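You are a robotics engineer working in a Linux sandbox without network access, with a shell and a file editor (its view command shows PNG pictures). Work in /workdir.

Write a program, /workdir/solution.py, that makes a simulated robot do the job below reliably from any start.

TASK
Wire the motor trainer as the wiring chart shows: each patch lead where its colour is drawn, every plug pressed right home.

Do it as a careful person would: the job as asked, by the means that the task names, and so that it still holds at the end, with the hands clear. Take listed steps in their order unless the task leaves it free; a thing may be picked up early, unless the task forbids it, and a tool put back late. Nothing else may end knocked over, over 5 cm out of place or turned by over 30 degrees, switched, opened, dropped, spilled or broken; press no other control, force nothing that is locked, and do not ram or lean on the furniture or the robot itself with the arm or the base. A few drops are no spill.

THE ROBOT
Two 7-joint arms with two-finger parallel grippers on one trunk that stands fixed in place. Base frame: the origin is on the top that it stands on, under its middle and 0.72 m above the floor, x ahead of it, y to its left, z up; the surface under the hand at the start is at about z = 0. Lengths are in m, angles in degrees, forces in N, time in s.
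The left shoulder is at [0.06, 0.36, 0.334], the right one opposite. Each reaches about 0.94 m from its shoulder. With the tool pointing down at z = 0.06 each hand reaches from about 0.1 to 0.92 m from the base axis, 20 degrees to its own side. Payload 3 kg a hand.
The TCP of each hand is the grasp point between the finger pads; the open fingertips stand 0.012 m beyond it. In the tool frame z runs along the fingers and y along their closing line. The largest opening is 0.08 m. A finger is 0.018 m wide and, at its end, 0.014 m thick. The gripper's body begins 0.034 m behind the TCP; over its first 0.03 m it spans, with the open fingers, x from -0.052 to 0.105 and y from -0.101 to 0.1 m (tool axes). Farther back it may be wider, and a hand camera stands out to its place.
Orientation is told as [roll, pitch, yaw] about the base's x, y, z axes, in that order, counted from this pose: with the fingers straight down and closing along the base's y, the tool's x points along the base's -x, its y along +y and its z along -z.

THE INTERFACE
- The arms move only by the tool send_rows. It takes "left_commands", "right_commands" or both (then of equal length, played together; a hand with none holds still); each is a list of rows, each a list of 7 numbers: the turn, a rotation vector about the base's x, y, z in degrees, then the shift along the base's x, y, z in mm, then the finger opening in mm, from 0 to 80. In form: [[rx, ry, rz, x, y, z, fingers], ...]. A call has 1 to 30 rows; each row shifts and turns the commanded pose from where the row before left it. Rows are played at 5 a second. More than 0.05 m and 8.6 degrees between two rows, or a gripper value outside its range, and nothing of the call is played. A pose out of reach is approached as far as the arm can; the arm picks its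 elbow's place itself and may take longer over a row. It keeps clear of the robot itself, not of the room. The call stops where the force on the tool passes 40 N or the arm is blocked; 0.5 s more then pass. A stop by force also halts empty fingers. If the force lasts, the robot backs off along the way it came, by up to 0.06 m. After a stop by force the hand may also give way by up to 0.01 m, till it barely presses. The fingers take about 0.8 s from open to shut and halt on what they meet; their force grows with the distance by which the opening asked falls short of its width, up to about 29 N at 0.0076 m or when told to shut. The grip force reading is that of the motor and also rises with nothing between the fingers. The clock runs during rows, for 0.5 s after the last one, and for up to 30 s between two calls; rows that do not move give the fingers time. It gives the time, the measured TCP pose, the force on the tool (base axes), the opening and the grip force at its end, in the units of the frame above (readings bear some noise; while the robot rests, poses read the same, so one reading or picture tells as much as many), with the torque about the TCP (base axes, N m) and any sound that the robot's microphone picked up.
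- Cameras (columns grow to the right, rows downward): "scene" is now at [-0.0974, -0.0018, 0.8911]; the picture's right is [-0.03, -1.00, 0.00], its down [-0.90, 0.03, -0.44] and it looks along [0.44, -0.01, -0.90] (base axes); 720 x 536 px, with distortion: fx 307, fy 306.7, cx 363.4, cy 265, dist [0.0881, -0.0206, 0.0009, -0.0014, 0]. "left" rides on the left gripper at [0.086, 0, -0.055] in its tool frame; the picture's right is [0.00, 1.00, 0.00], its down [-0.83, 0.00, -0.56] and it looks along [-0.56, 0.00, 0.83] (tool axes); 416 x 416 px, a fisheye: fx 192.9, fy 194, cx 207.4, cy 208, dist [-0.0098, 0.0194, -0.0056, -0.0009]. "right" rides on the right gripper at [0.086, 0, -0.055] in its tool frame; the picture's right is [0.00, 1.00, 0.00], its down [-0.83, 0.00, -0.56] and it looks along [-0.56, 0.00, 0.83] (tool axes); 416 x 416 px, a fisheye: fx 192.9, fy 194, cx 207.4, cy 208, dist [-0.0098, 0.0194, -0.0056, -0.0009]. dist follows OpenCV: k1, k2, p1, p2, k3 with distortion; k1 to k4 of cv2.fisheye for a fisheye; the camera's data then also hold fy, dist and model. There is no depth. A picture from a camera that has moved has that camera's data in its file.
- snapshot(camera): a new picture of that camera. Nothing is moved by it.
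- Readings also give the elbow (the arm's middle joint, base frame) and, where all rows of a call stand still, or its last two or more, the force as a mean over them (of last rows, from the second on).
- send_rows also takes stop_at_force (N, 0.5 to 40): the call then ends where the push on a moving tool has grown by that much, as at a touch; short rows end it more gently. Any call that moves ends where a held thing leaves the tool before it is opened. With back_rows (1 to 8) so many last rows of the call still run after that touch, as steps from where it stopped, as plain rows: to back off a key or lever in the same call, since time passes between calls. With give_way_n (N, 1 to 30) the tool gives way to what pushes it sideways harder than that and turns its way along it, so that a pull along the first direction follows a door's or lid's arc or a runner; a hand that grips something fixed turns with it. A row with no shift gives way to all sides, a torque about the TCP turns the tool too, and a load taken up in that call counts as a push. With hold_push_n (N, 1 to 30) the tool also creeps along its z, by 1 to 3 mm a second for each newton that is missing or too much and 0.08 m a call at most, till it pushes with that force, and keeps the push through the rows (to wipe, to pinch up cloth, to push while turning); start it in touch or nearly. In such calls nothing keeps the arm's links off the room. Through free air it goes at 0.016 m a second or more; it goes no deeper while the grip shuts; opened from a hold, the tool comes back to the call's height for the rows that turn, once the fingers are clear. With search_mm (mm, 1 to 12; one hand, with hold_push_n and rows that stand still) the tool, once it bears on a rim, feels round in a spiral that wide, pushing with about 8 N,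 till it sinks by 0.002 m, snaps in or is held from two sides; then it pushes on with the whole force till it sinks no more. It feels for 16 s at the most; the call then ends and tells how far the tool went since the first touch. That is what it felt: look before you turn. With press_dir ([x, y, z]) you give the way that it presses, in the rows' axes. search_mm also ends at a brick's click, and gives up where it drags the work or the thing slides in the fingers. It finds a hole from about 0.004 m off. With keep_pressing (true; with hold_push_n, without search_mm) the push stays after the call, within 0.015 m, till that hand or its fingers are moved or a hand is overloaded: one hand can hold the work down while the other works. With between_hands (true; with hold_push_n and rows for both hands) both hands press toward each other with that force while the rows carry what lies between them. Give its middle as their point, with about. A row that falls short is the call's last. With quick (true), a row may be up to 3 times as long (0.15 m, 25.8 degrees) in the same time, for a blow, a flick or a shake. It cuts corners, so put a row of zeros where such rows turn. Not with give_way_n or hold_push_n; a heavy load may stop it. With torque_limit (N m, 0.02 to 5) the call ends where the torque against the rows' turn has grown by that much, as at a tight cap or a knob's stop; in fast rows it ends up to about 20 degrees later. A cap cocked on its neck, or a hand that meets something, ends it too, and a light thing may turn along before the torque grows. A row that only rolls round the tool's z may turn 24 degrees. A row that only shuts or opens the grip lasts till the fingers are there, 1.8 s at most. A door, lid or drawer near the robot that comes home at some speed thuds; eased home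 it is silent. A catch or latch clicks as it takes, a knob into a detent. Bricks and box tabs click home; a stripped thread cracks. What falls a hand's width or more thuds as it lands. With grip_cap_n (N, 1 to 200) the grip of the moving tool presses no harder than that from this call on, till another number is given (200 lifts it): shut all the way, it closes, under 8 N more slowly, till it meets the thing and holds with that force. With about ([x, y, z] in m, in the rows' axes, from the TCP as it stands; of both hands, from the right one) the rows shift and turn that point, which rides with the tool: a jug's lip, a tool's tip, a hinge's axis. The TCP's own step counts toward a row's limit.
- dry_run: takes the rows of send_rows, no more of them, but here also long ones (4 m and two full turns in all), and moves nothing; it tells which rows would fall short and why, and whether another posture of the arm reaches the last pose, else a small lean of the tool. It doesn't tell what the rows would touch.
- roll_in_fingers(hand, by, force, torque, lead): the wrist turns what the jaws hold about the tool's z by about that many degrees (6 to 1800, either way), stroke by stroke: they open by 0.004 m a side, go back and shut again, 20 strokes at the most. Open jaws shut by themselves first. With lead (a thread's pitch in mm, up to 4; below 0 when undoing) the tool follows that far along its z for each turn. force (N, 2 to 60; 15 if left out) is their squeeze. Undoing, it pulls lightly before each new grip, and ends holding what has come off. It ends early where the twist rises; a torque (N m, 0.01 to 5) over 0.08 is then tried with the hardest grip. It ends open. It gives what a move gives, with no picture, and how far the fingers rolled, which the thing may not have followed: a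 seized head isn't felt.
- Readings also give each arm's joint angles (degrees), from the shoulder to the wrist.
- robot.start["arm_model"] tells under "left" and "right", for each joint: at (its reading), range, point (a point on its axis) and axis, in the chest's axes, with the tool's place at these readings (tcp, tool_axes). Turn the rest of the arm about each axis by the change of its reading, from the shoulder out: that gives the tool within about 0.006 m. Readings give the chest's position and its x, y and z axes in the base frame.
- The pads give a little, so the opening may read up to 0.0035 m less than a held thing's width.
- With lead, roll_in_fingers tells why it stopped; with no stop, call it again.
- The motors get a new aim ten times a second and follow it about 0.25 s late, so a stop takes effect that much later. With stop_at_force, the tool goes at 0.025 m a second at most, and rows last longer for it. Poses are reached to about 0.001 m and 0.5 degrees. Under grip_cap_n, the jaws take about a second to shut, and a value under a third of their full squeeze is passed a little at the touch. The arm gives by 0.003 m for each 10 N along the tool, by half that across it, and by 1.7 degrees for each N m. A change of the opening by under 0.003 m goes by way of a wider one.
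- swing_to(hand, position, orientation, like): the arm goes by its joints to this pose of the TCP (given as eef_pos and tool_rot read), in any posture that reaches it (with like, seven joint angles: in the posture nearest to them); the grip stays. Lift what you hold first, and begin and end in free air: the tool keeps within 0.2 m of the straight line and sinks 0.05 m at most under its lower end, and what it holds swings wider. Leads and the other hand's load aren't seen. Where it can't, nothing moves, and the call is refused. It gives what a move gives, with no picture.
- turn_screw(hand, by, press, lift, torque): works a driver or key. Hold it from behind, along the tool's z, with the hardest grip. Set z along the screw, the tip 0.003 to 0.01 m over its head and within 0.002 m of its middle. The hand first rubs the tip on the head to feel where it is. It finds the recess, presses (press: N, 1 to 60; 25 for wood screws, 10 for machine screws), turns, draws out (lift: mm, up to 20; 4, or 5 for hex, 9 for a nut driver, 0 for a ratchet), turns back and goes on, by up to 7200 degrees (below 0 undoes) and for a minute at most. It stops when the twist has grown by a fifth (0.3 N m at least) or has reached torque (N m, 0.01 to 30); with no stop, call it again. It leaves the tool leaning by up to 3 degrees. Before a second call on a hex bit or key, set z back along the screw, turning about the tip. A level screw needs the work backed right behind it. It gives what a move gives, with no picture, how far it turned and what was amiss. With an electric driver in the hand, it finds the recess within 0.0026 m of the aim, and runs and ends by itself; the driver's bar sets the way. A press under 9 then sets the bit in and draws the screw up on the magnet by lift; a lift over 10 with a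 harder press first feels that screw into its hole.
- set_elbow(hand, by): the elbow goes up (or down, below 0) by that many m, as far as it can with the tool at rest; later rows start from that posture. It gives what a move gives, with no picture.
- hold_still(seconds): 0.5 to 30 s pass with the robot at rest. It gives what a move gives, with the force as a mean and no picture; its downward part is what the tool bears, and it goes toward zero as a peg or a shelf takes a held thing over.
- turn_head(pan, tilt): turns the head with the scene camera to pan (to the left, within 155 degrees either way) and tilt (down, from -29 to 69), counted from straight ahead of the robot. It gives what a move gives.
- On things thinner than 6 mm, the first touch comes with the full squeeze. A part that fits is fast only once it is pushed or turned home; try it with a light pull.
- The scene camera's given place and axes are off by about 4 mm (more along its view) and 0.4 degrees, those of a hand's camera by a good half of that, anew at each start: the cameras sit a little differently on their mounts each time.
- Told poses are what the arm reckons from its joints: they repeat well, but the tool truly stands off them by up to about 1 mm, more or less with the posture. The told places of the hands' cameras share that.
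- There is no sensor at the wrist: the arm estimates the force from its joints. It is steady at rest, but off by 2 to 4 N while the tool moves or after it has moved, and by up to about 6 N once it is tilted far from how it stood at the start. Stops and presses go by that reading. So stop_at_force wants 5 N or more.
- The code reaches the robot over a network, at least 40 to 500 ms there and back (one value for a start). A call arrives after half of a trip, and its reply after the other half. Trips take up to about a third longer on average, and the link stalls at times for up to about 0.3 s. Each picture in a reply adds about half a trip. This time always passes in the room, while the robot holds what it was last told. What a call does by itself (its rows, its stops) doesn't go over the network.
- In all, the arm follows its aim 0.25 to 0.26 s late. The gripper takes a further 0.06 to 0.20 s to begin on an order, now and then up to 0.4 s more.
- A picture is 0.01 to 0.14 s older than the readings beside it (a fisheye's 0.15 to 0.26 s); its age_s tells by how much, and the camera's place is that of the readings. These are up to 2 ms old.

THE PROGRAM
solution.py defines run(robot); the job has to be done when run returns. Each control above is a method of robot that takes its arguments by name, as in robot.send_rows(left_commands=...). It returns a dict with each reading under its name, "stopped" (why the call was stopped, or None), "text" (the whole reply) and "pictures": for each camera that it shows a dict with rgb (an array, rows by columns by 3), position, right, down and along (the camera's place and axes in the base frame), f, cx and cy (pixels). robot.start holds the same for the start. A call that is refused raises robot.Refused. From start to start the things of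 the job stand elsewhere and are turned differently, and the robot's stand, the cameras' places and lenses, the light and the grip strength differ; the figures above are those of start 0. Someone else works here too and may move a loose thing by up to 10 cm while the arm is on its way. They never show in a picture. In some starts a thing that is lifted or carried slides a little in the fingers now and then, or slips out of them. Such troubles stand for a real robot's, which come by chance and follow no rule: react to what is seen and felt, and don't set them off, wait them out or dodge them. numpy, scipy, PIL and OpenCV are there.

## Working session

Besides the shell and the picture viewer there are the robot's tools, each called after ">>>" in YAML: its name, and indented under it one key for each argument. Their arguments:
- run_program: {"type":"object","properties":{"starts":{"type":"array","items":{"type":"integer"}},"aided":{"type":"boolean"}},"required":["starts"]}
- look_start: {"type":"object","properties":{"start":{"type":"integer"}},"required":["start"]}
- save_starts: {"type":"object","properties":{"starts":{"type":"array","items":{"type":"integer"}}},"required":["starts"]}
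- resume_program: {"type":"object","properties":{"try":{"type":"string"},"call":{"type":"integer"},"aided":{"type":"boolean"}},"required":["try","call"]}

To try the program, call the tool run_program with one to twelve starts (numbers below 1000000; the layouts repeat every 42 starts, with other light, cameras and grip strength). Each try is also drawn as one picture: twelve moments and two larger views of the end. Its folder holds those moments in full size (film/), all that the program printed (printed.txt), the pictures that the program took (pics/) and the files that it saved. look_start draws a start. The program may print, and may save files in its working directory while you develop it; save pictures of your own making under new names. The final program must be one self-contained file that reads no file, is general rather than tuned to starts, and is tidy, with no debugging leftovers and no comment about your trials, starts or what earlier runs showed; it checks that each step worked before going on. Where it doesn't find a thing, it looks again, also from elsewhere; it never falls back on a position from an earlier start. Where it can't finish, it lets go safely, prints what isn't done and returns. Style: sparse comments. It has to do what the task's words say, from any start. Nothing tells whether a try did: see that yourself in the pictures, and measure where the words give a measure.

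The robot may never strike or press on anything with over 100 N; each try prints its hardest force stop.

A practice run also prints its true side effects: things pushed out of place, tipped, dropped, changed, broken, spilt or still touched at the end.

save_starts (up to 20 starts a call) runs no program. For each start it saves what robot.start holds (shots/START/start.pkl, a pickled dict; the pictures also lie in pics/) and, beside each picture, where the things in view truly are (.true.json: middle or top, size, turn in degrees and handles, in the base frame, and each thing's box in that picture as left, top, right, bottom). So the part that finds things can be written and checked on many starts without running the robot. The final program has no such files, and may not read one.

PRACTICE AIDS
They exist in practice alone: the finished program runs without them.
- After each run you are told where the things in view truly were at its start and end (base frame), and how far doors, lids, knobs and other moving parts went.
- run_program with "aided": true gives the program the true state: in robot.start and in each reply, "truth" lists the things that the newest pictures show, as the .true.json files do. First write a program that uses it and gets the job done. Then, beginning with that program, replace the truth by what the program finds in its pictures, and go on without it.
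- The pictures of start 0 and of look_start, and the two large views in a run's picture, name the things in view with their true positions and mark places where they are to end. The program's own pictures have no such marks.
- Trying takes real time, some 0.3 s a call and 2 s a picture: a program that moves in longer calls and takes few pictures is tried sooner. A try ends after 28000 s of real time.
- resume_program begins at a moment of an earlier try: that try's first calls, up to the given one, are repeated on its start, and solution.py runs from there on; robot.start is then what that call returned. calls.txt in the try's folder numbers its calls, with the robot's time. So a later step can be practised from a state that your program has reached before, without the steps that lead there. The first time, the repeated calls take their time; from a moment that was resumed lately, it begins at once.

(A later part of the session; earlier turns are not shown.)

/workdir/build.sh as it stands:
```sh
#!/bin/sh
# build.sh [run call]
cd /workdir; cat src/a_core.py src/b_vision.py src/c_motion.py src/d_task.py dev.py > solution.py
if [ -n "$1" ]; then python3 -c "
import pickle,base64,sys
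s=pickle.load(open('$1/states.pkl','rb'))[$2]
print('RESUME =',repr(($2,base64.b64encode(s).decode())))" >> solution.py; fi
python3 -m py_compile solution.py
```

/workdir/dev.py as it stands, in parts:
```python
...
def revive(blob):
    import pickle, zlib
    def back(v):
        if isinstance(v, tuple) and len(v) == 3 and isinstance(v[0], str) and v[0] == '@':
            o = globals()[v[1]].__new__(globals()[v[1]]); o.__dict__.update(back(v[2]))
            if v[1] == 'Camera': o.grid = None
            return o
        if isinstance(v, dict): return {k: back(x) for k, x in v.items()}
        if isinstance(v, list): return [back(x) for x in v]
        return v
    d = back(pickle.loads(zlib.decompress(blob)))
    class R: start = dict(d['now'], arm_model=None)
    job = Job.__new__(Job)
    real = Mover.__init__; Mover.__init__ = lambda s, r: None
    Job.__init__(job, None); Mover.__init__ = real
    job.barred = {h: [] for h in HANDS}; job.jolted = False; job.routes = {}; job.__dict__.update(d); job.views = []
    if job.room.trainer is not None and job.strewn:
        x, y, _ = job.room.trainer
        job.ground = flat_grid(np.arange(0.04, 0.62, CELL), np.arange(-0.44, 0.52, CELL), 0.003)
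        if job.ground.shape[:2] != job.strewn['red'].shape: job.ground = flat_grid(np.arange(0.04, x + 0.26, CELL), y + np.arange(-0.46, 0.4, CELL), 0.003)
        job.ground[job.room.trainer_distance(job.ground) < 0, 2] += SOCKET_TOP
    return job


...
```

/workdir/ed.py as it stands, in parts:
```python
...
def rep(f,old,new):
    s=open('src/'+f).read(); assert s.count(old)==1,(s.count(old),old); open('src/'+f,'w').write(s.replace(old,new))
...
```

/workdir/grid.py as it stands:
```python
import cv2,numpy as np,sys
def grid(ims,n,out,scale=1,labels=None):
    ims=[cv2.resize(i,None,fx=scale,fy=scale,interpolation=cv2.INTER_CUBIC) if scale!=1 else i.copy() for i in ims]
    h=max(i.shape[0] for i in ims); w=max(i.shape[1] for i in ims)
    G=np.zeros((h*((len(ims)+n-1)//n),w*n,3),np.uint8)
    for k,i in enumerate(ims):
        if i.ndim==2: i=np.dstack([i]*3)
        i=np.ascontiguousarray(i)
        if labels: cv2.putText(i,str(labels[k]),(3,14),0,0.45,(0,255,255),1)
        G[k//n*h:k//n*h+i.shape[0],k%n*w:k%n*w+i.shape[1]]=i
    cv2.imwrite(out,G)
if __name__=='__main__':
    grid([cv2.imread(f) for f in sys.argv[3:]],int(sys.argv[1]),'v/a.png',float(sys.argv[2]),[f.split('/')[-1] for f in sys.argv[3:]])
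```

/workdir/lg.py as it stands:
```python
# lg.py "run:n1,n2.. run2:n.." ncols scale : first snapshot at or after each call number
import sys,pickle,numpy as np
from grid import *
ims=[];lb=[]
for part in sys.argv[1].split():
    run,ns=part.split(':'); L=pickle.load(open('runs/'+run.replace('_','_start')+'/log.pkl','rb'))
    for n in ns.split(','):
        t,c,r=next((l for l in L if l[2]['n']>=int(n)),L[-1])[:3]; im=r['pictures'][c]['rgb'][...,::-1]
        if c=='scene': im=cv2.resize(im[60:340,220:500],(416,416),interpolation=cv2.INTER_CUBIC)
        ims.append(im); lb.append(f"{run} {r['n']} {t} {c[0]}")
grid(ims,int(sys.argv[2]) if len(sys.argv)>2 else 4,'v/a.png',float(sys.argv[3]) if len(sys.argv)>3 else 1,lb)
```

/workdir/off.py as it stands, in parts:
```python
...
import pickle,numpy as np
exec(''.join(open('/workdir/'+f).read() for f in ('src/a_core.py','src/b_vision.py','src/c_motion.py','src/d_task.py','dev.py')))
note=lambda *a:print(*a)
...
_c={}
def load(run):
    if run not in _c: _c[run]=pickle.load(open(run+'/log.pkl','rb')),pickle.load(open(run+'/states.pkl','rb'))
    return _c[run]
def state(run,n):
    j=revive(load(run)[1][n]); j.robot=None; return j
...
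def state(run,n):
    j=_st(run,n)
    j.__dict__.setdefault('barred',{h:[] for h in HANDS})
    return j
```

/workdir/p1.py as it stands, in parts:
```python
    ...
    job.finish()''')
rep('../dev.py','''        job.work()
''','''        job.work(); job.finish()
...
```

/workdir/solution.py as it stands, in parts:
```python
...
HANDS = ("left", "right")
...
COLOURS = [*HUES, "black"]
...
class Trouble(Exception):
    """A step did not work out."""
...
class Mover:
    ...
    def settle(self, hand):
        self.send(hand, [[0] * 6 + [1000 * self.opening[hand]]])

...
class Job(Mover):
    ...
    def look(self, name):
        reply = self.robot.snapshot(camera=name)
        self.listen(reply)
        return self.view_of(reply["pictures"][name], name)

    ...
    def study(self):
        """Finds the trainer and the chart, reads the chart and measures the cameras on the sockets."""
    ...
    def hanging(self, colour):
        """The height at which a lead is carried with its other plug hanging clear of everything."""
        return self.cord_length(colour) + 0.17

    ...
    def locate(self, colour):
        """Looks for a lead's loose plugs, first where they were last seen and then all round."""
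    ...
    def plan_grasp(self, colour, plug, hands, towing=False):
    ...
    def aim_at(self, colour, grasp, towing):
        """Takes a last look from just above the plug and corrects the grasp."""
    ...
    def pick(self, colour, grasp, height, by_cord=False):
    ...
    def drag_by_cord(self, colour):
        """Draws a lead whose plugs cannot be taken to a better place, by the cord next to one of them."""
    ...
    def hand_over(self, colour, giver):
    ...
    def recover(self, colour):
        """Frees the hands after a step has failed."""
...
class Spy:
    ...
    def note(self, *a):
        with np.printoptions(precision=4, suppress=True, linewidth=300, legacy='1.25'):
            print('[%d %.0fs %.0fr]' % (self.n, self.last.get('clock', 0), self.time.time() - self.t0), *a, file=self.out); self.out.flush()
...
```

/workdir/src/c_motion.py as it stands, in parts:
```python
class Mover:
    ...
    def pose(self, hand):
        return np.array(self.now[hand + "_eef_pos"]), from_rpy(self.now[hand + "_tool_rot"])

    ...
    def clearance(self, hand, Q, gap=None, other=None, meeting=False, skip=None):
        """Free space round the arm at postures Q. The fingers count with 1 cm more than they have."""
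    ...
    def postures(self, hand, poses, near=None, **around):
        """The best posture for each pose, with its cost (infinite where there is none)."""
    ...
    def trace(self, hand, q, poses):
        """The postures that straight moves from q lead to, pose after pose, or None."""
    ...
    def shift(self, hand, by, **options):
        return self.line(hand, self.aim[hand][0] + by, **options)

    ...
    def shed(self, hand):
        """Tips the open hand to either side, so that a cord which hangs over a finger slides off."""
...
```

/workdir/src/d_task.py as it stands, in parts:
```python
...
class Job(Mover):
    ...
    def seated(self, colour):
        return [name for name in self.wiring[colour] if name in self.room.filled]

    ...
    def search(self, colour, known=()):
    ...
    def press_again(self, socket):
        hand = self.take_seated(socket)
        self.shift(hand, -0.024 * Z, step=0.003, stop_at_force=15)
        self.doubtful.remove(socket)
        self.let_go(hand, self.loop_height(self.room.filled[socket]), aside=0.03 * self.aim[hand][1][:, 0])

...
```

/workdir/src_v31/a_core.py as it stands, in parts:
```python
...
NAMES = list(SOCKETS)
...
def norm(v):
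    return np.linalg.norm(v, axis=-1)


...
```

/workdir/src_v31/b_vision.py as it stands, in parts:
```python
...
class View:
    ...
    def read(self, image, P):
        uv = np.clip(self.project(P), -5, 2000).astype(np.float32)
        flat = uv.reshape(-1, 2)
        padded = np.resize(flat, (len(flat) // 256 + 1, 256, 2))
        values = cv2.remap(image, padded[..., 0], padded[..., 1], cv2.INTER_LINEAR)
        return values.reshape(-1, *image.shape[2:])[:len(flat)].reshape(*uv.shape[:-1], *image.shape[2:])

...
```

```bash
cd /workdir; PYTHONPATH=. python3 - <<'E'
from ed import *
rep('d_task.py','''        self.shift(hand, -0.024 * Z, step=0.003, stop_at_force=15)
        self.doubtful.remove(socket)
''','''        height = self.pose(hand)[0][2]
        self.shift(hand, -0.024 * Z, step=0.003, stop_at_force=15)
        if self.pose(hand)[0][2] > height - 0.006:
            self.doubtful.remove(socket)
''')
rep('../dev.py',"job.__dict__.update(d); job.views = []","job.__dict__.update(d); job.views = []; job.tries = Counter(job.tries)")
E
diff src_v31/c_motion.py src/c_motion.py | head -30
cat > t44.py <<'E'
from off import *
from off import _c
import glob,re,sys
for run in sys.argv[1:]:
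    L,S=load(run)
    T=open(run+'/trace.txt').read().split('\n'); col=None; cols={}
    for l in T:
        if '=====' in l: col=l.split()[-1]
        m=re.search(r'\] snap (\d+)',l)
        if m: cols[int(m.group(1))]=col
    out=[]
    for i,(t,c,r) in enumerate(L):
        if t=='insert>feel_home':
            j=state(run,r['n']); colour=cols[i]; p=j.pose(c)[0]
            socket=min(NAMES,key=lambda n:norm((j.room.socket(n)-p)[:2]))
            ds=[]
            def li(hand,poses,end,**a):
                (q,),(cost,)=j.postures(hand,poses[:1],end,**a)
                path=j.trace(hand,q,poses[1:]) if np.isfinite(cost) else None
                if path is not None and j.clearance(hand,path,**a).min()>0.003:
                    ds.append(round(float(norm(path[-1]-end)),1))
                    return q if ds[-1]<2 else None
            j.lead_in=li; j.travel=lambda *a,**k:True; j.line=j.through=j.check_hold=lambda *a,**k:None
            j.go_over=lambda *a,**k:ds.append('over')
            (j.draw_in if j.seated(colour) else j.trail)(colour,c,socket)
            out.append(f"{socket}{'*' if j.seated(colour) else ''}{c[0]}:{ds[:4]}{ds[-1:] if len(ds)>4 else ''}")
    print(run[5:],*out,flush=True); _c.clear()
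E
(python3 t44.py runs/039_start3[4-7] > /tmp/o1 2>&1 &); python3 t44.py runs/039_start39 runs/039_start43 runs/038_start17 runs/028_start38; sleep 20; cat /tmp/o1
```

```text
91,93c91,93
<     def lead_in(self, hand, poses, near, **around):
<         """A posture at the first pose from which straight moves lead freely through the others, or None."""
<         (q,), (cost,) = self.postures(hand, poses[:1], near, **around)
---
>     def lead_in(self, hand, poses, end, **around):
>         """A posture at the first pose from which straight moves lead freely to about `end`, or None."""
>         (q,), (cost,) = self.postures(hand, poses[:1], end, **around)
95c95,97
<         return q if path is not None and self.clearance(hand, path, **around).min() > 0.003 else None
---
>         if path is not None and norm(path[-1] - end) < 2 and self.clearance(hand, path, **around).min() > 0.003:
>             return q
>         return None
97,98c99,100
<     def way_is_free(self, hand, by, twist=0):
<         """Whether the arm can make a straight move without coming nearer to things than is safe."""
---
>     def way_is_free(self, hand, by, angle=0, axis=Z):
>         """Whether the arm can make a straight move and a turn about a tool axis without coming too near to things."""
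100c102,103
<         path = self.trace(hand, self.joints(hand), [(p + t * by, R @ turn(Z, t * twist)) for t in (0.25, 0.5, 0.75, 1)])
---
>         poses = [(p + t * by, R @ turn(axis, t * angle)) for t in (0.25, 0.5, 0.75, 1)]
>         path = self.trace(hand, self.joints(hand), poses)
167,168c170,171
<     def hop(self, hand, q):
<         """Swings to a posture. Where the robot declines, the hand is led along the same way by rows."""
---
>     def hop(self, hand, q, anyhow=False):
039_start39 M2r:[0.1] A*l:[0.1] +12l:[0.1] V+*r:[0.1] 0 Vl:[0.2] GND*r:[0.1] ENCr:[0.1] PWMl:[0.2] IN*r:[0.0] M1l:[0.1] B*l:[0.0] ENCr:[0.2] COUNT*l:[0.2]
039_start43 M2r:[0.2] A*l:[0.1] +12l:[0.2] V+*r:[0.1] M1r:[0.1] B*l:[0.1] PWMl:[0.2] IN*r:[0.0] ENCr:[0.2] COUNT*l:[0.2] 0 Vl:[0.0] GND*r:[0.1]
038_start17 M2l:[0.0] A*l:[0.1] M1r:[0.2] B*l:[0.1] 0 Vl:[0.1] GND*r:[0.0] +12l:[0.3] V+*r:[0.0] PWMr:[0.1] IN*r:[0.0] ENCr:[0.3] COUNT*r:[0.3]
028_start38 +12l:[0.2] V+*r:[0.1] M1r:[0.0] B*l:[0.0] M2l:[0.1] A*r:[0.2] B*l:[0.1] PWMr:[0.3] IN*r:[0.0] IN*r:[0.1] +12*r:[0.5] 0 Vl:[0.2] GND*r:[0.0] ENCl:[0.1]
039_start34 +12r:[0.1] V+*r:[0.0] M2r:[0.0] A*l:[0.1] ENCr:[0.1] COUNT*l:[0.2] PWMr:[0.0] IN*r:[0.1] M1r:[0.0] B*l:[0.1] 0 Vl:[0.1] GND*r:[0.1]
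039_start35 PWMl:[0.3] IN*r:[0.1] M2r:[0.1] A*l:[0.1] M1r:[0.0] B*l:[0.1] B*l:[0.0] B*l:[0.1] +12l:[0.2] V+*r:[0.1] 0 Vl:[0.2] GND*r:[0.1] ENCr:[0.2] COUNT*l:[0.2]
039_start36 +12l:[0.0] V+*r:[0.0] 0 Vl:[0.2] GND*r:[0.1] M2r:[0.1] A*l:[0.1] M1r:[0.0] B*l:[0.0] PWMr:[0.1] IN*r:[0.0] ENCl:[0.2] COUNT*l:[0.2]
039_start37 M1r:[0.1] B*l:[0.0] +12l:[0.2] 0 Vl:[0.0] GND*r:[0.1] V+*r:[0.0] PWMl:[0.2] IN*r:[0.0] ENCr:[0.0] COUNT*l:[0.2]
```

```bash
cd /workdir; ./build.sh runs/039_start37 698; cat >> solution.py <<'E'
def FIRST(job):
    h='left'
    job.look(h); job.shed(h); job.settle(h); job.look(h)
E
```

```text
(no output)
```

>>> resume_program:
  try: "039_start37"
  call: 698

```text
start 37: the program ran to its end; ended at 1302 s after 8 calls; force stops 1, the hardest at 40 N; side effects: none; picture: runs/040_start37/film.png
truly, at the start (base frame, m): red patch lead middle [0.288, 0.158, 0.003]; red banana plug middle [0.197, 0.159, 0.006], turned -88.0 degrees; red banana plug middle [0.198, 0.129, 0.006], turned -88.0 degrees; black patch lead middle [0.305, 0.198, 0.003]; black banana plug middle [0.227, 0.231, 0.006], turned -123.0 degrees; black banana plug middle [0.211, 0.206, 0.006], turned -123.0 degrees; yellow patch lead middle [0.301, 0.342, 0.003]; yellow banana plug middle [0.212, 0.312, 0.006], turned -63.0 degrees; yellow banana plug middle [0.226, 0.286, 0.006], turned -63.0 degrees; blue patch lead middle [0.224, -0.069, 0.003]; blue banana plug middle [0.147, -0.042, 0.006], turned -59.0 degrees; blue banana plug middle [0.162, -0.067, 0.006], turned -59.0 degrees; green patch lead middle [0.325, -0.13, 0.003]; green banana plug middle [0.23, -0.138, 0.006], turned -64.0 degrees; green banana plug middle [0.244, -0.165, 0.006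], turned -64.0 degrees; orange patch lead middle [0.381, -0.251, 0.002]
truly, at the end (base frame, m): red patch lead middle [0.422, 0.056, 0.071]; red banana plug middle [0.425, 0.098, 0.045], turned -43.0 degrees; red banana plug middle [0.425, 0.042, 0.045], turned -37.0 degrees; black patch lead middle [0.355, 0.097, 0.061]; black banana plug middle [0.381, 0.042, 0.045], turned -75.0 degrees; black banana plug middle [0.387, 0.098, 0.045], turned -15.0 degrees; yellow patch lead middle [0.392, 0.169, 0.041]; yellow banana plug middle [0.406, 0.302, 0.006], turned -175.0 degrees; yellow banana plug middle [0.329, 0.098, 0.045], turned -1.0 degrees; blue patch lead middle [0.481, 0.148, 0.008]; blue banana plug middle [0.503, 0.122, 0.008], turned 142.0 degrees; blue banana plug middle [0.493, 0.084, 0.006], turned 39.0 degrees; green patch lead middle [0.352, -0.034, 0.064]; green banana plug middle [0.355, -0.002, 0.045], turned -148.0 degrees; orange patch lead middle [0.381, -0.251, 0.002]; orange banana plug middle [0.263, -0.254, 0.006], turned -81.0 degrees
```

```bash
cd /workdir; cat runs/040_start37/trace.txt | cut -c1-170; sed -n '694,704p' runs/039_start37/calls.txt | cut -c1-150; python3 lg.py "040_37:699,706" 2 1
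```

```text
[699 1288s 1r] snap 0 left FIRST
[700 1290s 2r]     FIRST>shed>grip l [0.4602, 0.2957, 0.1398] [0, 0, 60] F [-2.0, 0.8, -1.1] gap 0.079 
[701 1293s 4r]     FIRST>shed>line l [0.4607, 0.2952, 0.1396] [-45, 0, 60] F [0.4, 2.1, -1.3] gap 0.079 
[702 1295s 6r]     FIRST>shed>line l [0.461, 0.2955, 0.139] [0, 0, 60] F [-1.2, 1.3, -1.4] gap 0.079 
[703 1298s 7r]     FIRST>shed>line l [0.4609, 0.2953, 0.1399] [45, 0, 60] F [-3.9, -0.4, -0.5] gap 0.079 
[704 1300s 8r]     FIRST>shed>line l [0.4605, 0.2951, 0.1393] [0, 0, 60] F [-0.9, 0.1, -0.8] gap 0.079 
[705 1301s 9r]     FIRST>settle l [0.461, 0.2953, 0.1396] [0, 0, 60] F [-1.3, 0.2, -0.9] gap 0.079 
[706 1301s 9r] snap 1 left FIRST
694 1279.9 s send_rows
695 1281.6 s send_rows
696 1286.3 s send_rows
697 1287.2 s send_rows
698 1287.4 s snapshot
699 1289.0 s swing_to
700 1291.0 s swing_to
701 1291.9 s send_rows
702 1292.1 s snapshot
703 1295.3 s swing_to
704 1298.1 s swing_to
```

View /workdir/v/a.png

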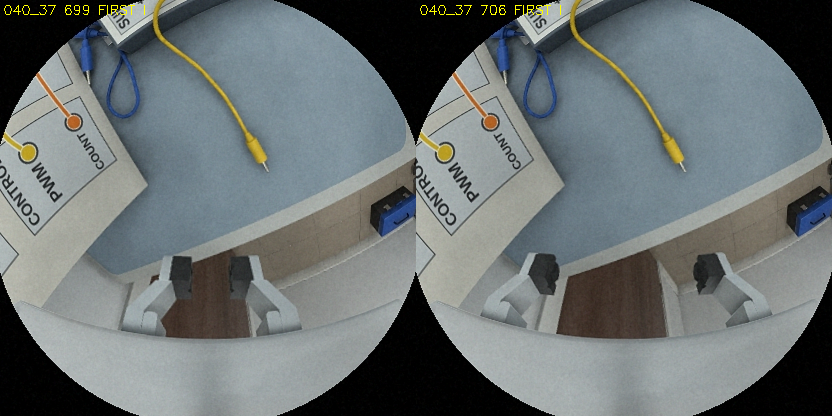

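```bash
cd /workdir; ./build.sh; cat >> solution.py <<'E'
_shed = Job.shed
def shed_(self, hand):
    _shed(self, hand); self.settle(hand); self.look(hand)
Job.shed = shed_
def FIRST(job):
    job.study()
    cols = sorted(COLOURS, key=job.urgency)[:3]
    for k in range(10):
        colour = cols[k // 2 % 3]
        note('=====', colour)
        try:
            plugs = job.locate(colour)
            if k % 2 == 0:
                job.loose[colour] = []
                job.search = lambda *a: []
                try: job.drag_by_cord(colour)
                finally: del job.search
            else:
                gs = [g for g in (job.plan_grasp(colour, p, HANDS) for p in plugs) if g]
                if not gs: continue
                g = job.aim_at(colour, min(gs, key=lambda g: g.cost), False)
                job.pick(colour, g, job.hanging(colour))
                job.hand_over(colour, g.hand)
                raise Trouble('test')
        except Trouble:
            job.recover(colour)
E
python3 -m py_compile solution.py
```

```text
(no output)
```

>>> run_program:
  starts: [0,1,2,4,37,35]

```text
start 0: the program ran to its end; ended at 77 s after 51 calls; force stops 0; side effects: none; picture: runs/041_start0/film.png
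truly, at the start (base frame, m): red patch lead middle [0.308, 0.2, 0.004]; red banana plug middle [0.213, 0.205, 0.006], turned -77.0 degrees; red banana plug middle [0.22, 0.176, 0.006], turned -77.0 degrees; black patch lead middle [0.439, 0.251, 0.003]; black banana plug middle [0.346, 0.259, 0.006], turned -85.0 degrees; black banana plug middle [0.348, 0.229, 0.006], turned -85.0 degrees; yellow patch lead middle [0.28, 0.226, 0.003]; yellow banana plug middle [0.212, 0.289, 0.006], turned -124.0 degrees; yellow banana plug middle [0.195, 0.264, 0.006], turned -124.0 degrees; blue patch lead middle [0.291, -0.125, 0.003]; blue banana plug middle [0.205, -0.088, 0.006], turned -87.0 degrees; blue banana plug middle [0.207, -0.118, 0.006], turned -87.0 degrees; green patch lead middle [0.464, -0.223, 0.003]; green banana plug middle [0.376, -0.189, 0.006], turned -102.0 degrees; green banana plug middle [0.37, -0.218, 0.006], turned -102.0 degrees; orange patch lead middle [0.39, -0.275, 0.002]
truly, at the end (base frame, m): red patch lead middle [0.308, 0.2, 0.004]; red banana plug middle [0.213, 0.205, 0.006], turned -77.0 degrees; red banana plug middle [0.22, 0.176, 0.006], turned -77.0 degrees; black patch lead middle [0.439, 0.251, 0.003]; black banana plug middle [0.346, 0.259, 0.006], turned -85.0 degrees; black banana plug middle [0.348, 0.229, 0.006], turned -85.0 degrees; yellow patch lead middle [0.28, 0.226, 0.003]; yellow banana plug middle [0.212, 0.289, 0.006], turned -124.0 degrees; yellow banana plug middle [0.195, 0.264, 0.006], turned -124.0 degrees; blue patch lead middle [0.291, -0.125, 0.003]; blue banana plug middle [0.205, -0.088, 0.006], turned -87.0 degrees; blue banana plug middle [0.207, -0.118, 0.006], turned -87.0 degrees; green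 patch lead middle [0.464, -0.223, 0.003]; green banana plug middle [0.376, -0.189, 0.006], turned -102.0 degrees; green banana plug middle [0.37, -0.218, 0.006], turned -102.0 degrees; orange patch lead middle [0.39, -0.275, 0.002]
ems() if k not in ('robot', 'views', 'ground', 'study', 'routes')}))
                                        ~~~~~~~~~~~~^^^^^^^^^^^^^^^^^^^^^^^^^^^^^^^^^^^^^^^^^^^^^^^^^^^^^^^^^^^^^^^^^^^^^^^^^^^^^^^^^^^^^^^^^^^^^^^^^^^^^^^^^^^^^^^^^
AttributeError: Can't get local object 'FIRST.<locals>.<lambda>'

start 1: the program ran to its end; ended at 71 s after 47 calls; force stops 0; side effects: none; picture: runs/041_start1/film.png
truly, at the start (base frame, m): red patch lead middle [0.278, 0.164, 0.003]; red banana plug middle [0.199, 0.197, 0.006], turned -122.0 degrees; red banana plug middle [0.183, 0.172, 0.006], turned -122.0 degrees; black patch lead middle [0.277, 0.247, 0.005]; black banana plug middle [0.186, 0.274, 0.006], turned -92.0 degrees; black banana plug middle [0.185, 0.244, 0.006], turned -92.0 degrees; yellow patch lead middle [0.351, 0.318, 0.003]; yellow banana plug middle [0.259, 0.299, 0.006], turned -69.0 degrees; yellow banana plug middle [0.27, 0.271, 0.006], turned -69.0 degrees; blue patch lead middle [0.247, -0.093, 0.003]; blue banana plug middle [0.187, -0.033, 0.006], turned -88.0 degrees; blue banana plug middle [0.188, -0.063, 0.006], turned -88.0 degrees; green patch lead middle [0.259, -0.208, 0.003]; green banana plug middle [0.19, -0.146, 0.006], turned -124.0 degrees; green banana plug middle [0.173, -0.17, 0.006], turned -124.0 degrees; orange patch lead middle [0.369, -0.292, 0.002]
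truly, at the end (base frame, m): red patch lead middle [0.278, 0.164, 0.003]; red banana plug middle [0.199, 0.197, 0.006], turned -122.0 degrees; red banana plug middle [0.183, 0.172, 0.006], turned -122.0 degrees; black patch lead middle [0.277, 0.247, 0.005]; black banana plug middle [0.186, 0.274, 0.006], turned -92.0 degrees; black banana plug middle [0.185, 0.244, 0.006], turned -92.0 degrees; yellow patch lead middle [0.351, 0.318, 0.003]; yellow banana plug middle [0.259, 0.299, 0.006], turned -69.0 degrees; yellow banana plug middle [0.27, 0.271, 0.006], turned -69.0 degrees; blue patch lead middle [0.247, -0.093, 0.003]; blue banana plug middle [0.187, -0.033, 0.006], turned -88.0 degrees; blue banana plug middle [0.188, -0.063, 0.006], turned -88.0 degrees; green patch lead middle [0.259, -0.208, 0.003]; green banana plug middle [0.19, -0.146, 0.006], turned -124.0 degrees; green banana plug middle [0.173, -0.17, 0.006], turned -124.0 degrees; orange patch lead middle [0.369, -0.292, 0.002]
ems() if k not in ('robot', 'views', 'ground', 'study', 'routes')}))
                                        ~~~~~~~~~~~~^^^^^^^^^^^^^^^^^^^^^^^^^^^^^^^^^^^^^^^^^^^^^^^^^^^^^^^^^^^^^^^^^^^^^^^^^^^^^^^^^^^^^^^^^^^^^^^^^^^^^^^^^^^^^^^^^
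AttributeError: Can't get local object 'FIRST.<locals>.<lambda>'

start 2: the program ran to its end; ended at 65 s after 47 calls; force stops 0; side effects: none; picture: runs/041_start2/film.png
truly, at the start (base frame, m): red patch lead middle [0.325, 0.203, 0.003]; red banana plug middle [0.23, 0.202, 0.006], turned -74.0 degrees; red banana plug middle [0.238, 0.173, 0.006], turned -74.0 degrees; black patch lead middle [0.438, 0.288, 0.005]; black banana plug middle [0.347, 0.26, 0.006], turned -63.0 degrees; black banana plug middle [0.364, 0.233, 0.006], turned -65.0 degrees; yellow patch lead middle [0.494, 0.303, 0.004]; yellow banana plug middle [0.419, 0.361, 0.006], turned -123.0 degrees; yellow banana plug middle [0.403, 0.32, 0.006], turned -110.0 degrees; blue patch lead middle [0.436, -0.159, 0.004]; blue banana plug middle [0.346, -0.135, 0.006], turned -95.0 degrees; blue banana plug middle [0.343, -0.164, 0.006], turned -96.0 degrees; green patch lead middle [0.459, -0.173, 0.006]; green banana plug middle [0.375, -0.214, 0.006], turned -60.0 degrees; green banana plug middle [0.394, -0.241, 0.006], turned -51.0 degrees; orange patch lead middle [0.345, -0.242, 0.002]
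truly, at the end (base frame, m): red patch lead middle [0.325, 0.203, 0.003]; red banana plug middle [0.23, 0.202, 0.006], turned -74.0 degrees; red banana plug middle [0.238, 0.173, 0.006], turned -74.0 degrees; black patch lead middle [0.438, 0.288, 0.005]; black banana plug middle [0.347, 0.26, 0.006], turned -63.0 degrees; black banana plug middle [0.364, 0.233, 0.006], turned -65.0 degrees; yellow patch lead middle [0.494, 0.303, 0.004]; yellow banana plug middle [0.419, 0.361, 0.006], turned -123.0 degrees; yellow banana plug middle [0.403, 0.32, 0.006], turned -110.0 degrees; blue patch lead middle [0.436, -0.159, 0.004]; blue banana plug middle [0.346, -0.135, 0.006], turned -95.0 degrees; blue banana plug middle [0.343, -0.164, 0.006], turned -96.0 degrees; green patch lead middle [0.459, -0.173, 0.006]; green banana plug middle [0.375, -0.214, 0.006], turned -60.0 degrees; green banana plug middle [0.394, -0.241, 0.006], turned -51.0 degrees; orange patch lead middle [0.345, -0.242, 0.002]
ems() if k not in ('robot', 'views', 'ground', 'study', 'routes')}))
                                        ~~~~~~~~~~~~^^^^^^^^^^^^^^^^^^^^^^^^^^^^^^^^^^^^^^^^^^^^^^^^^^^^^^^^^^^^^^^^^^^^^^^^^^^^^^^^^^^^^^^^^^^^^^^^^^^^^^^^^^^^^^^^^
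AttributeError: Can't get local object 'FIRST.<locals>.<lambda>'

start 4: the program ran to its end; ended at 65 s after 47 calls; force stops 0; side effects: none; picture: runs/041_start4/film.png
truly, at the start (base frame, m): red patch lead middle [0.307, 0.208, 0.003]; red banana plug middle [0.213, 0.202, 0.006], turned -77.0 degrees; red banana plug middle [0.22, 0.173, 0.006], turned -77.0 degrees; black patch lead middle [0.465, 0.24, 0.003]; black banana plug middle [0.411, 0.27, 0.006], turned -119.0 degrees; black banana plug middle [0.397, 0.244, 0.006], turned -119.0 degrees; yellow patch lead middle [0.368, 0.399, 0.003]; yellow banana plug middle [0.276, 0.385, 0.006], turned -72.0 degrees; yellow banana plug middle [0.285, 0.356, 0.006], turned -72.0 degrees; blue patch lead middle [0.368, -0.162, 0.003]; blue banana plug middle [0.279, -0.137, 0.006], turned -96.0 degrees; blue banana plug middle [0.275, -0.167, 0.006], turned -96.0 degrees; green patch lead middle [0.451, -0.237, 0.003]; green banana plug middle [0.369, -0.192, 0.006], turned -109.0 degrees; green banana plug middle [0.359, -0.22, 0.006], turned -109.0 degrees; orange patch lead middle [0.27, -0.158, 0.004]
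truly, at the end (base frame, m): red patch lead middle [0.307, 0.208, 0.003]; red banana plug middle [0.213, 0.202, 0.006], turned -77.0 degrees; red banana plug middle [0.22, 0.173, 0.006], turned -77.0 degrees; black patch lead middle [0.465, 0.24, 0.003]; black banana plug middle [0.411, 0.27, 0.006], turned -119.0 degrees; black banana plug middle [0.397, 0.244, 0.006], turned -119.0 degrees; yellow patch lead middle [0.368, 0.399, 0.003]; yellow banana plug middle [0.276, 0.385, 0.006], turned -72.0 degrees; yellow banana plug middle [0.285, 0.356, 0.006], turned -72.0 degrees; blue patch lead middle [0.368, -0.162, 0.003]; blue banana plug middle [0.279, -0.137, 0.006], turned -96.0 degrees; blue banana plug middle [0.275, -0.167, 0.006], turned -96.0 degrees; green patch lead middle [0.451, -0.237, 0.003]; green banana plug middle [0.369, -0.192, 0.006], turned -109.0 degrees; green banana plug middle [0.359, -0.22, 0.006], turned -109.0 degrees; orange patch lead middle [0.27, -0.158, 0.004]
ems() if k not in ('robot', 'views', 'ground', 'study', 'routes')}))
                                        ~~~~~~~~~~~~^^^^^^^^^^^^^^^^^^^^^^^^^^^^^^^^^^^^^^^^^^^^^^^^^^^^^^^^^^^^^^^^^^^^^^^^^^^^^^^^^^^^^^^^^^^^^^^^^^^^^^^^^^^^^^^^^
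AttributeError: Can't get local object 'FIRST.<locals>.<lambda>'

start 37: the program ran to its end; ended at 73 s after 47 calls; force stops 0; side effects: none; picture: runs/041_start37/film.png
truly, at the start (base frame, m): red patch lead middle [0.288, 0.158, 0.003]; red banana plug middle [0.197, 0.159, 0.006], turned -88.0 degrees; red banana plug middle [0.198, 0.129, 0.006], turned -88.0 degrees; black patch lead middle [0.305, 0.198, 0.003]; black banana plug middle [0.227, 0.231, 0.006], turned -123.0 degrees; black banana plug middle [0.211, 0.206, 0.006], turned -123.0 degrees; yellow patch lead middle [0.301, 0.342, 0.003]; yellow banana plug middle [0.212, 0.312, 0.006], turned -63.0 degrees; yellow banana plug middle [0.226, 0.286, 0.006], turned -63.0 degrees; blue patch lead middle [0.224, -0.069, 0.003]; blue banana plug middle [0.147, -0.042, 0.006], turned -59.0 degrees; blue banana plug middle [0.162, -0.067, 0.006], turned -59.0 degrees; green patch lead middle [0.325, -0.13, 0.003]; green banana plug middle [0.23, -0.138, 0.006], turned -64.0 degrees; green banana plug middle [0.244, -0.165, 0.006], turned -64.0 degrees; orange patch lead middle [0.381, -0.251, 0.002]
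truly, at the end (base frame, m): red patch lead middle [0.288, 0.158, 0.003]; red banana plug middle [0.197, 0.159, 0.006], turned -88.0 degrees; red banana plug middle [0.198, 0.129, 0.006], turned -88.0 degrees; black patch lead middle [0.305, 0.198, 0.003]; black banana plug middle [0.227, 0.231, 0.006], turned -123.0 degrees; black banana plug middle [0.211, 0.206, 0.006], turned -123.0 degrees; yellow patch lead middle [0.301, 0.342, 0.003]; yellow banana plug middle [0.212, 0.312, 0.006], turned -63.0 degrees; yellow banana plug middle [0.226, 0.286, 0.006], turned -63.0 degrees; blue patch lead middle [0.224, -0.069, 0.003]; blue banana plug middle [0.147, -0.042, 0.006], turned -59.0 degrees; blue banana plug middle [0.162, -0.067, 0.006], turned -59.0 degrees; green patch lead middle [0.325, -0.13, 0.003]; green banana plug middle [0.23, -0.138, 0.006], turned -64.0 degrees; green banana plug middle [0.244, -0.165, 0.006], turned -64.0 degrees; orange patch lead middle [0.381, -0.251, 0.002]
ems() if k not in ('robot', 'views', 'ground', 'study', 'routes')}))
                                        ~~~~~~~~~~~~^^^^^^^^^^^^^^^^^^^^^^^^^^^^^^^^^^^^^^^^^^^^^^^^^^^^^^^^^^^^^^^^^^^^^^^^^^^^^^^^^^^^^^^^^^^^^^^^^^^^^^^^^^^^^^^^^
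AttributeError: Can't get local object 'FIRST.<locals>.<lambda>'

start 35: the program ran to its end; ended at 76 s after 47 calls; force stops 0; side effects: none; picture: runs/041_start35/film.png
truly, at the start (base frame, m): red patch lead middle [0.227, 0.12, 0.003]; red banana plug middle [0.153, 0.077, 0.006], turned -70.0 degrees; red banana plug middle [0.163, 0.049, 0.006], turned -70.0 degrees; black patch lead middle [0.439, 0.229, 0.003]; black banana plug middle [0.359, 0.279, 0.006], turned -113.0 degrees; black banana plug middle [0.348, 0.251, 0.006], turned -113.0 degrees; yellow patch lead middle [0.303, 0.214, 0.004]; yellow banana plug middle [0.249, 0.214, 0.006], turned -127.0 degrees; yellow banana plug middle [0.231, 0.19, 0.006], turned -127.0 degrees; blue patch lead middle [0.293, -0.12, 0.003]; blue banana plug middle [0.204, -0.096, 0.006], turned -76.0 degrees; blue banana plug middle [0.211, -0.125, 0.006], turned -76.0 degrees; green patch lead middle [0.428, -0.23, 0.003]; green banana plug middle [0.338, -0.202, 0.006], turned -98.0 degrees; green banana plug middle [0.334, -0.232, 0.006], turned -98.0 degrees; orange patch lead middle [0.292, -0.259, 0.002]
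truly, at the end (base frame, m): red patch lead middle [0.227, 0.12, 0.003]; red banana plug middle [0.153, 0.077, 0.006], turned -70.0 degrees; red banana plug middle [0.163, 0.049, 0.006], turned -70.0 degrees; black patch lead middle [0.439, 0.229, 0.003]; black banana plug middle [0.359, 0.279, 0.006], turned -113.0 degrees; black banana plug middle [0.348, 0.251, 0.006], turned -113.0 degrees; yellow patch lead middle [0.303, 0.214, 0.004]; yellow banana plug middle [0.249, 0.214, 0.006], turned -127.0 degrees; yellow banana plug middle [0.231, 0.19, 0.006], turned -127.0 degrees; blue patch lead middle [0.293, -0.12, 0.003]; blue banana plug middle [0.204, -0.096, 0.006], turned -76.0 degrees; blue banana plug middle [0.211, -0.125, 0.006], turned -76.0 degrees; green patch lead middle [0.428, -0.23, 0.003]; green banana plug middle [0.338, -0.202, 0.006], turned -98.0 degrees; green banana plug middle [0.334, -0.232, 0.006], turned -98.0 degrees; orange patch lead middle [0.292, -0.259, 0.002]
ems() if k not in ('robot', 'views', 'ground', 'study', 'routes')}))
                                        ~~~~~~~~~~~~^^^^^^^^^^^^^^^^^^^^^^^^^^^^^^^^^^^^^^^^^^^^^^^^^^^^^^^^^^^^^^^^^^^^^^^^^^^^^^^^^^^^^^^^^^^^^^^^^^^^^^^^^^^^^^^^^
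AttributeError: Can't get local object 'FIRST.<locals>.<lambda>'
```

```bash
cd /workdir; sed -i "s/'ground', 'study', 'routes')/'ground', 'study', 'routes', 'search')/" dev.py solution.py; python3 -m py_compile solution.py
```

```text
(no output)
```

>>> run_program:
  starts: [0,1,2,4,37,35]

```text
start 0: the program ran to its end; ended at 752 s after 457 calls; force stops 0; side effects: blue patch lead a on the floor; blue patch lead b on the floor; picture: runs/042_start0/film.png
truly, at the start (base frame, m): red patch lead middle [0.308, 0.2, 0.004]; red banana plug middle [0.213, 0.205, 0.006], turned -77.0 degrees; red banana plug middle [0.22, 0.176, 0.006], turned -77.0 degrees; black patch lead middle [0.439, 0.251, 0.003]; black banana plug middle [0.346, 0.259, 0.006], turned -85.0 degrees; black banana plug middle [0.348, 0.229, 0.006], turned -85.0 degrees; yellow patch lead middle [0.28, 0.226, 0.003]; yellow banana plug middle [0.212, 0.289, 0.006], turned -124.0 degrees; yellow banana plug middle [0.195, 0.264, 0.006], turned -124.0 degrees; blue patch lead middle [0.291, -0.125, 0.003]; blue banana plug middle [0.205, -0.088, 0.006], turned -87.0 degrees; blue banana plug middle [0.207, -0.118, 0.006], turned -87.0 degrees; green patch lead middle [0.464, -0.223, 0.003]; green banana plug middle [0.376, -0.189, 0.006], turned -102.0 degrees; green banana plug middle [0.37, -0.218, 0.006], turned -102.0 degrees; orange patch lead middle [0.39, -0.275, 0.002]
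truly, at the end (base frame, m): red patch lead middle [0.193, -0.104, 0.008]; red banana plug middle [0.223, -0.215, 0.006], turned 41.0 degrees; red banana plug middle [0.249, -0.04, 0.006], turned 26.0 degrees; black patch lead middle [0.172, 0.179, 0.016]; black banana plug middle [0.246, 0.233, 0.009], turned -78.0 degrees; black banana plug middle [0.214, 0.164, 0.006], turned 11.0 degrees; yellow patch lead middle [0.284, 0.232, 0.003]; yellow banana plug middle [0.212, 0.289, 0.006], turned -123.0 degrees; yellow banana plug middle [0.197, 0.266, 0.006], turned -115.0 degrees; blue patch lead middle [0.083, 0.926, -0.712]; blue banana plug middle [0.015, 0.975, -0.714], turned -44.0 degrees; green patch lead middle [0.464, -0.223, 0.003]; green banana plug middle [0.377, -0.189, 0.006], turned -102.0 degrees; green banana plug middle [0.371, -0.218, 0.006], turned -103.0 degrees; orange patch lead middle [0.39, -0.275, 0.002]; orange banana plug middle [0.272, -0.275, 0.006], turned -83.0 degrees

start 1: the program ran to its end; ended at 796 s after 450 calls; force stops 0; side effects: red patch lead a on the floor; red patch lead b on the floor; picture: runs/042_start1/film.png
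truly, at the start (base frame, m): red patch lead middle [0.278, 0.164, 0.003]; red banana plug middle [0.199, 0.197, 0.006], turned -122.0 degrees; red banana plug middle [0.183, 0.172, 0.006], turned -122.0 degrees; black patch lead middle [0.277, 0.247, 0.005]; black banana plug middle [0.186, 0.274, 0.006], turned -92.0 degrees; black banana plug middle [0.185, 0.244, 0.006], turned -92.0 degrees; yellow patch lead middle [0.351, 0.318, 0.003]; yellow banana plug middle [0.259, 0.299, 0.006], turned -69.0 degrees; yellow banana plug middle [0.27, 0.271, 0.006], turned -69.0 degrees; blue patch lead middle [0.247, -0.093, 0.003]; blue banana plug middle [0.187, -0.033, 0.006], turned -88.0 degrees; blue banana plug middle [0.188, -0.063, 0.006], turned -88.0 degrees; green patch lead middle [0.259, -0.208, 0.003]; green banana plug middle [0.19, -0.146, 0.006], turned -124.0 degrees; green banana plug middle [0.173, -0.17, 0.006], turned -124.0 degrees; orange patch lead middle [0.369, -0.292, 0.002]
truly, at the end (base frame, m): red patch lead middle [0.305, 0.975, -0.711]; red banana plug middle [0.363, 1.067, -0.714], turned 101.0 degrees; red banana plug middle [0.216, 0.983, -0.714], turned -174.0 degrees; black patch lead middle [0.277, 0.247, 0.005]; black banana plug middle [0.186, 0.274, 0.006], turned -92.0 degrees; black banana plug middle [0.185, 0.244, 0.006], turned -92.0 degrees; yellow patch lead middle [0.351, 0.318, 0.003]; yellow banana plug middle [0.259, 0.299, 0.006], turned -69.0 degrees; yellow banana plug middle [0.27, 0.271, 0.006], turned -69.0 degrees; blue patch lead middle [0.213, -0.965, 0.009]; blue banana plug middle [0.248, -0.864, 0.006], turned -134.0 degrees; blue banana plug middle [0.15, -1.032, 0.007], turned 30.0 degrees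; green patch lead middle [0.251, -0.173, 0.003]; green banana plug middle [0.173, -0.124, 0.006], turned -117.0 degrees; green banana plug middle [0.166, -0.138, 0.006], turned -121.0 degrees; orange patch lead middle [0.369, -0.292, 0.002]

start 2: the program ran to its end; ended at 767 s after 449 calls; force stops 1, the hardest at 40 N; side effects: none; picture: runs/042_start2/film.png
truly, at the start (base frame, m): red patch lead middle [0.325, 0.203, 0.003]; red banana plug middle [0.23, 0.202, 0.006], turned -74.0 degrees; red banana plug middle [0.238, 0.173, 0.006], turned -74.0 degrees; black patch lead middle [0.438, 0.288, 0.005]; black banana plug middle [0.347, 0.26, 0.006], turned -63.0 degrees; black banana plug middle [0.364, 0.233, 0.006], turned -65.0 degrees; yellow patch lead middle [0.494, 0.303, 0.004]; yellow banana plug middle [0.419, 0.361, 0.006], turned -123.0 degrees; yellow banana plug middle [0.403, 0.32, 0.006], turned -110.0 degrees; blue patch lead middle [0.436, -0.159, 0.004]; blue banana plug middle [0.346, -0.135, 0.006], turned -95.0 degrees; blue banana plug middle [0.343, -0.164, 0.006], turned -96.0 degrees; green patch lead middle [0.459, -0.173, 0.006]; green banana plug middle [0.375, -0.214, 0.006], turned -60.0 degrees; green banana plug middle [0.394, -0.241, 0.006], turned -51.0 degrees; orange patch lead middle [0.345, -0.242, 0.002]
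truly, at the end (base frame, m): red patch lead middle [0.382, 0.288, 0.011]; red banana plug middle [0.39, 0.312, 0.006], turned 95.0 degrees; red banana plug middle [0.317, 0.266, 0.007], turned 173.0 degrees; black patch lead middle [0.516, -0.436, 0.011]; black banana plug middle [0.512, -0.355, 0.008], turned -147.0 degrees; black banana plug middle [0.528, -0.391, 0.006], turned 75.0 degrees; yellow patch lead middle [0.398, 0.195, 0.023]; yellow banana plug middle [0.42, 0.284, 0.007], turned -16.0 degrees; yellow banana plug middle [0.399, 0.281, 0.006], turned 8.0 degrees; blue patch lead middle [0.121, -0.154, 0.01]; blue banana plug middle [0.143, -0.219, 0.006], turned 78.0 degrees; blue banana plug middle [0.158, -0.123, 0.006], turned -57.0 degrees; green patch lead middle [0.131, -0.171, 0.004]; green banana plug middle [0.219, -0.15, 0.006], turned 108.0 degrees; green banana plug middle [0.22, -0.194, 0.006], turned 78.0 degrees; orange patch lead middle [0.347, -0.24, 0.002]

start 4: the program ran to its end; ended at 822 s after 465 calls; force stops 0; side effects: none; picture: runs/042_start4/film.png
truly, at the start (base frame, m): red patch lead middle [0.307, 0.208, 0.003]; red banana plug middle [0.213, 0.202, 0.006], turned -77.0 degrees; red banana plug middle [0.22, 0.173, 0.006], turned -77.0 degrees; black patch lead middle [0.465, 0.24, 0.003]; black banana plug middle [0.411, 0.27, 0.006], turned -119.0 degrees; black banana plug middle [0.397, 0.244, 0.006], turned -119.0 degrees; yellow patch lead middle [0.368, 0.399, 0.003]; yellow banana plug middle [0.276, 0.385, 0.006], turned -72.0 degrees; yellow banana plug middle [0.285, 0.356, 0.006], turned -72.0 degrees; blue patch lead middle [0.368, -0.162, 0.003]; blue banana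 plug middle [0.279, -0.137, 0.006], turned -96.0 degrees; blue banana plug middle [0.275, -0.167, 0.006], turned -96.0 degrees; green patch lead middle [0.451, -0.237, 0.003]; green banana plug middle [0.369, -0.192, 0.006], turned -109.0 degrees; green banana plug middle [0.359, -0.22, 0.006], turned -109.0 degrees; orange patch lead middle [0.27, -0.158, 0.004]
truly, at the end (base frame, m): red patch lead middle [0.284, 0.241, 0.006]; red banana plug middle [0.364, 0.227, 0.006], turned 108.0 degrees; red banana plug middle [0.3, 0.263, 0.006], turned 82.0 degrees; black patch lead middle [0.465, 0.241, 0.003]; black banana plug middle [0.411, 0.27, 0.006], turned -119.0 degrees; black banana plug middle [0.397, 0.245, 0.006], turned -119.0 degrees; yellow patch lead middle [0.368, 0.399, 0.003]; yellow banana plug middle [0.276, 0.385, 0.006], turned -72.0 degrees; yellow banana plug middle [0.285, 0.356, 0.006], turned -72.0 degrees; blue patch lead middle [0.29, -0.149, 0.02]; blue banana plug middle [0.265, -0.128, 0.013], turned -35.0 degrees; blue banana plug middle [0.252, -0.13, 0.006], turned -37.0 degrees; green patch lead middle [0.504, -0.186, 0.016]; green banana plug middle [0.489, -0.279, 0.006], turned -2.0 degrees; green banana plug middle [0.545, -0.213, 0.006], turned -60.0 degrees; orange patch lead middle [0.325, -0.192, 0.003]

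start 37: the program ran to its end; ended at 813 s after 456 calls; force stops 0; side effects: none; picture: runs/042_start37/film.png
truly, at the start (base frame, m): red patch lead middle [0.288, 0.158, 0.003]; red banana plug middle [0.197, 0.159, 0.006], turned -88.0 degrees; red banana plug middle [0.198, 0.129, 0.006], turned -88.0 degrees; black patch lead middle [0.305, 0.198, 0.003]; black banana plug middle [0.227, 0.231, 0.006], turned -123.0 degrees; black banana plug middle [0.211, 0.206, 0.006], turned -123.0 degrees; yellow patch lead middle [0.301, 0.342, 0.003]; yellow banana plug middle [0.212, 0.312, 0.006], turned -63.0 degrees; yellow banana plug middle [0.226, 0.286, 0.006], turned -63.0 degrees; blue patch lead middle [0.224, -0.069, 0.003]; blue banana plug middle [0.147, -0.042, 0.006], turned -59.0 degrees; blue banana plug middle [0.162, -0.067, 0.006], turned -59.0 degrees; green patch lead middle [0.325, -0.13, 0.003]; green banana plug middle [0.23, -0.138, 0.006], turned -64.0 degrees; green banana plug middle [0.244, -0.165, 0.006], turned -64.0 degrees; orange patch lead middle [0.381, -0.251, 0.002]
truly, at the end (base frame, m): red patch lead middle [0.199, 0.106, 0.016]; red banana plug middle [0.117, 0.08, 0.006], turned -62.0 degrees; red banana plug middle [0.206, 0.06, 0.006], turned -88.0 degrees; black patch lead middle [0.507, 0.285, 0.016]; black banana plug middle [0.407, 0.331, 0.006], turned -117.0 degrees; black banana plug middle [0.466, 0.229, 0.006], turned -134.0 degrees; yellow patch lead middle [0.3, 0.342, 0.003]; yellow banana plug middle [0.212, 0.312, 0.006], turned -63.0 degrees; yellow banana plug middle [0.225, 0.286, 0.006], turned -62.0 degrees; blue patch lead middle [0.223, -0.065, 0.003]; blue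 banana plug middle [0.15, -0.036, 0.006], turned -56.0 degrees; blue banana plug middle [0.161, -0.067, 0.006], turned -55.0 degrees; green patch lead middle [0.21, -0.826, 0.009]; green banana plug middle [0.298, -0.839, 0.008], turned -133.0 degrees; green banana plug middle [0.27, -0.852, 0.009], turned -151.0 degrees; orange patch lead middle [0.381, -0.251, 0.002]

start 35: the program ran to its end; ended at 774 s after 412 calls; force stops 0; side effects: none; picture: runs/042_start35/film.png
truly, at the start (base frame, m): red patch lead middle [0.227, 0.12, 0.003]; red banana plug middle [0.153, 0.077, 0.006], turned -70.0 degrees; red banana plug middle [0.163, 0.049, 0.006], turned -70.0 degrees; black patch lead middle [0.439, 0.229, 0.003]; black banana plug middle [0.359, 0.279, 0.006], turned -113.0 degrees; black banana plug middle [0.348, 0.251, 0.006], turned -113.0 degrees; yellow patch lead middle [0.303, 0.214, 0.004]; yellow banana plug middle [0.249, 0.214, 0.006], turned -127.0 degrees; yellow banana plug middle [0.231, 0.19, 0.006], turned -127.0 degrees; blue patch lead middle [0.293, -0.12, 0.003]; blue banana plug middle [0.204, -0.096, 0.006], turned -76.0 degrees; blue banana plug middle [0.211, -0.125, 0.006], turned -76.0 degrees; green patch lead middle [0.428, -0.23, 0.003]; green banana plug middle [0.338, -0.202, 0.006], turned -98.0 degrees; green banana plug middle [0.334, -0.232, 0.006], turned -98.0 degrees; orange patch lead middle [0.292, -0.259, 0.002]
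truly, at the end (base frame, m): red patch lead middle [0.227, 0.12, 0.003]; red banana plug middle [0.153, 0.077, 0.006], turned -70.0 degrees; red banana plug middle [0.163, 0.049, 0.006], turned -70.0 degrees; black patch lead middle [0.44, 0.228, 0.003]; black banana plug middle [0.359, 0.275, 0.006], turned -113.0 degrees; black banana plug middle [0.352, 0.254, 0.006], turned -118.0 degrees; yellow patch lead middle [0.444, 0.217, 0.011]; yellow banana plug middle [0.452, 0.197, 0.008], turned 46.0 degrees; yellow banana plug middle [0.498, 0.239, 0.006], turned 9.0 degrees; blue patch lead middle [0.421, 0.352, 0.004]; blue banana plug middle [0.405, 0.318, 0.011], turned 61.0 degrees; blue banana plug middle [0.4, 0.271, 0.009], turned 167.0 degrees; green patch lead middle [0.448, -0.24, 0.003]; green banana plug middle [0.365, -0.211, 0.006], turned -95.0 degrees; green banana plug middle [0.351, -0.23, 0.006], turned -103.0 degrees; orange patch lead middle [0.292, -0.259, 0.002]
```

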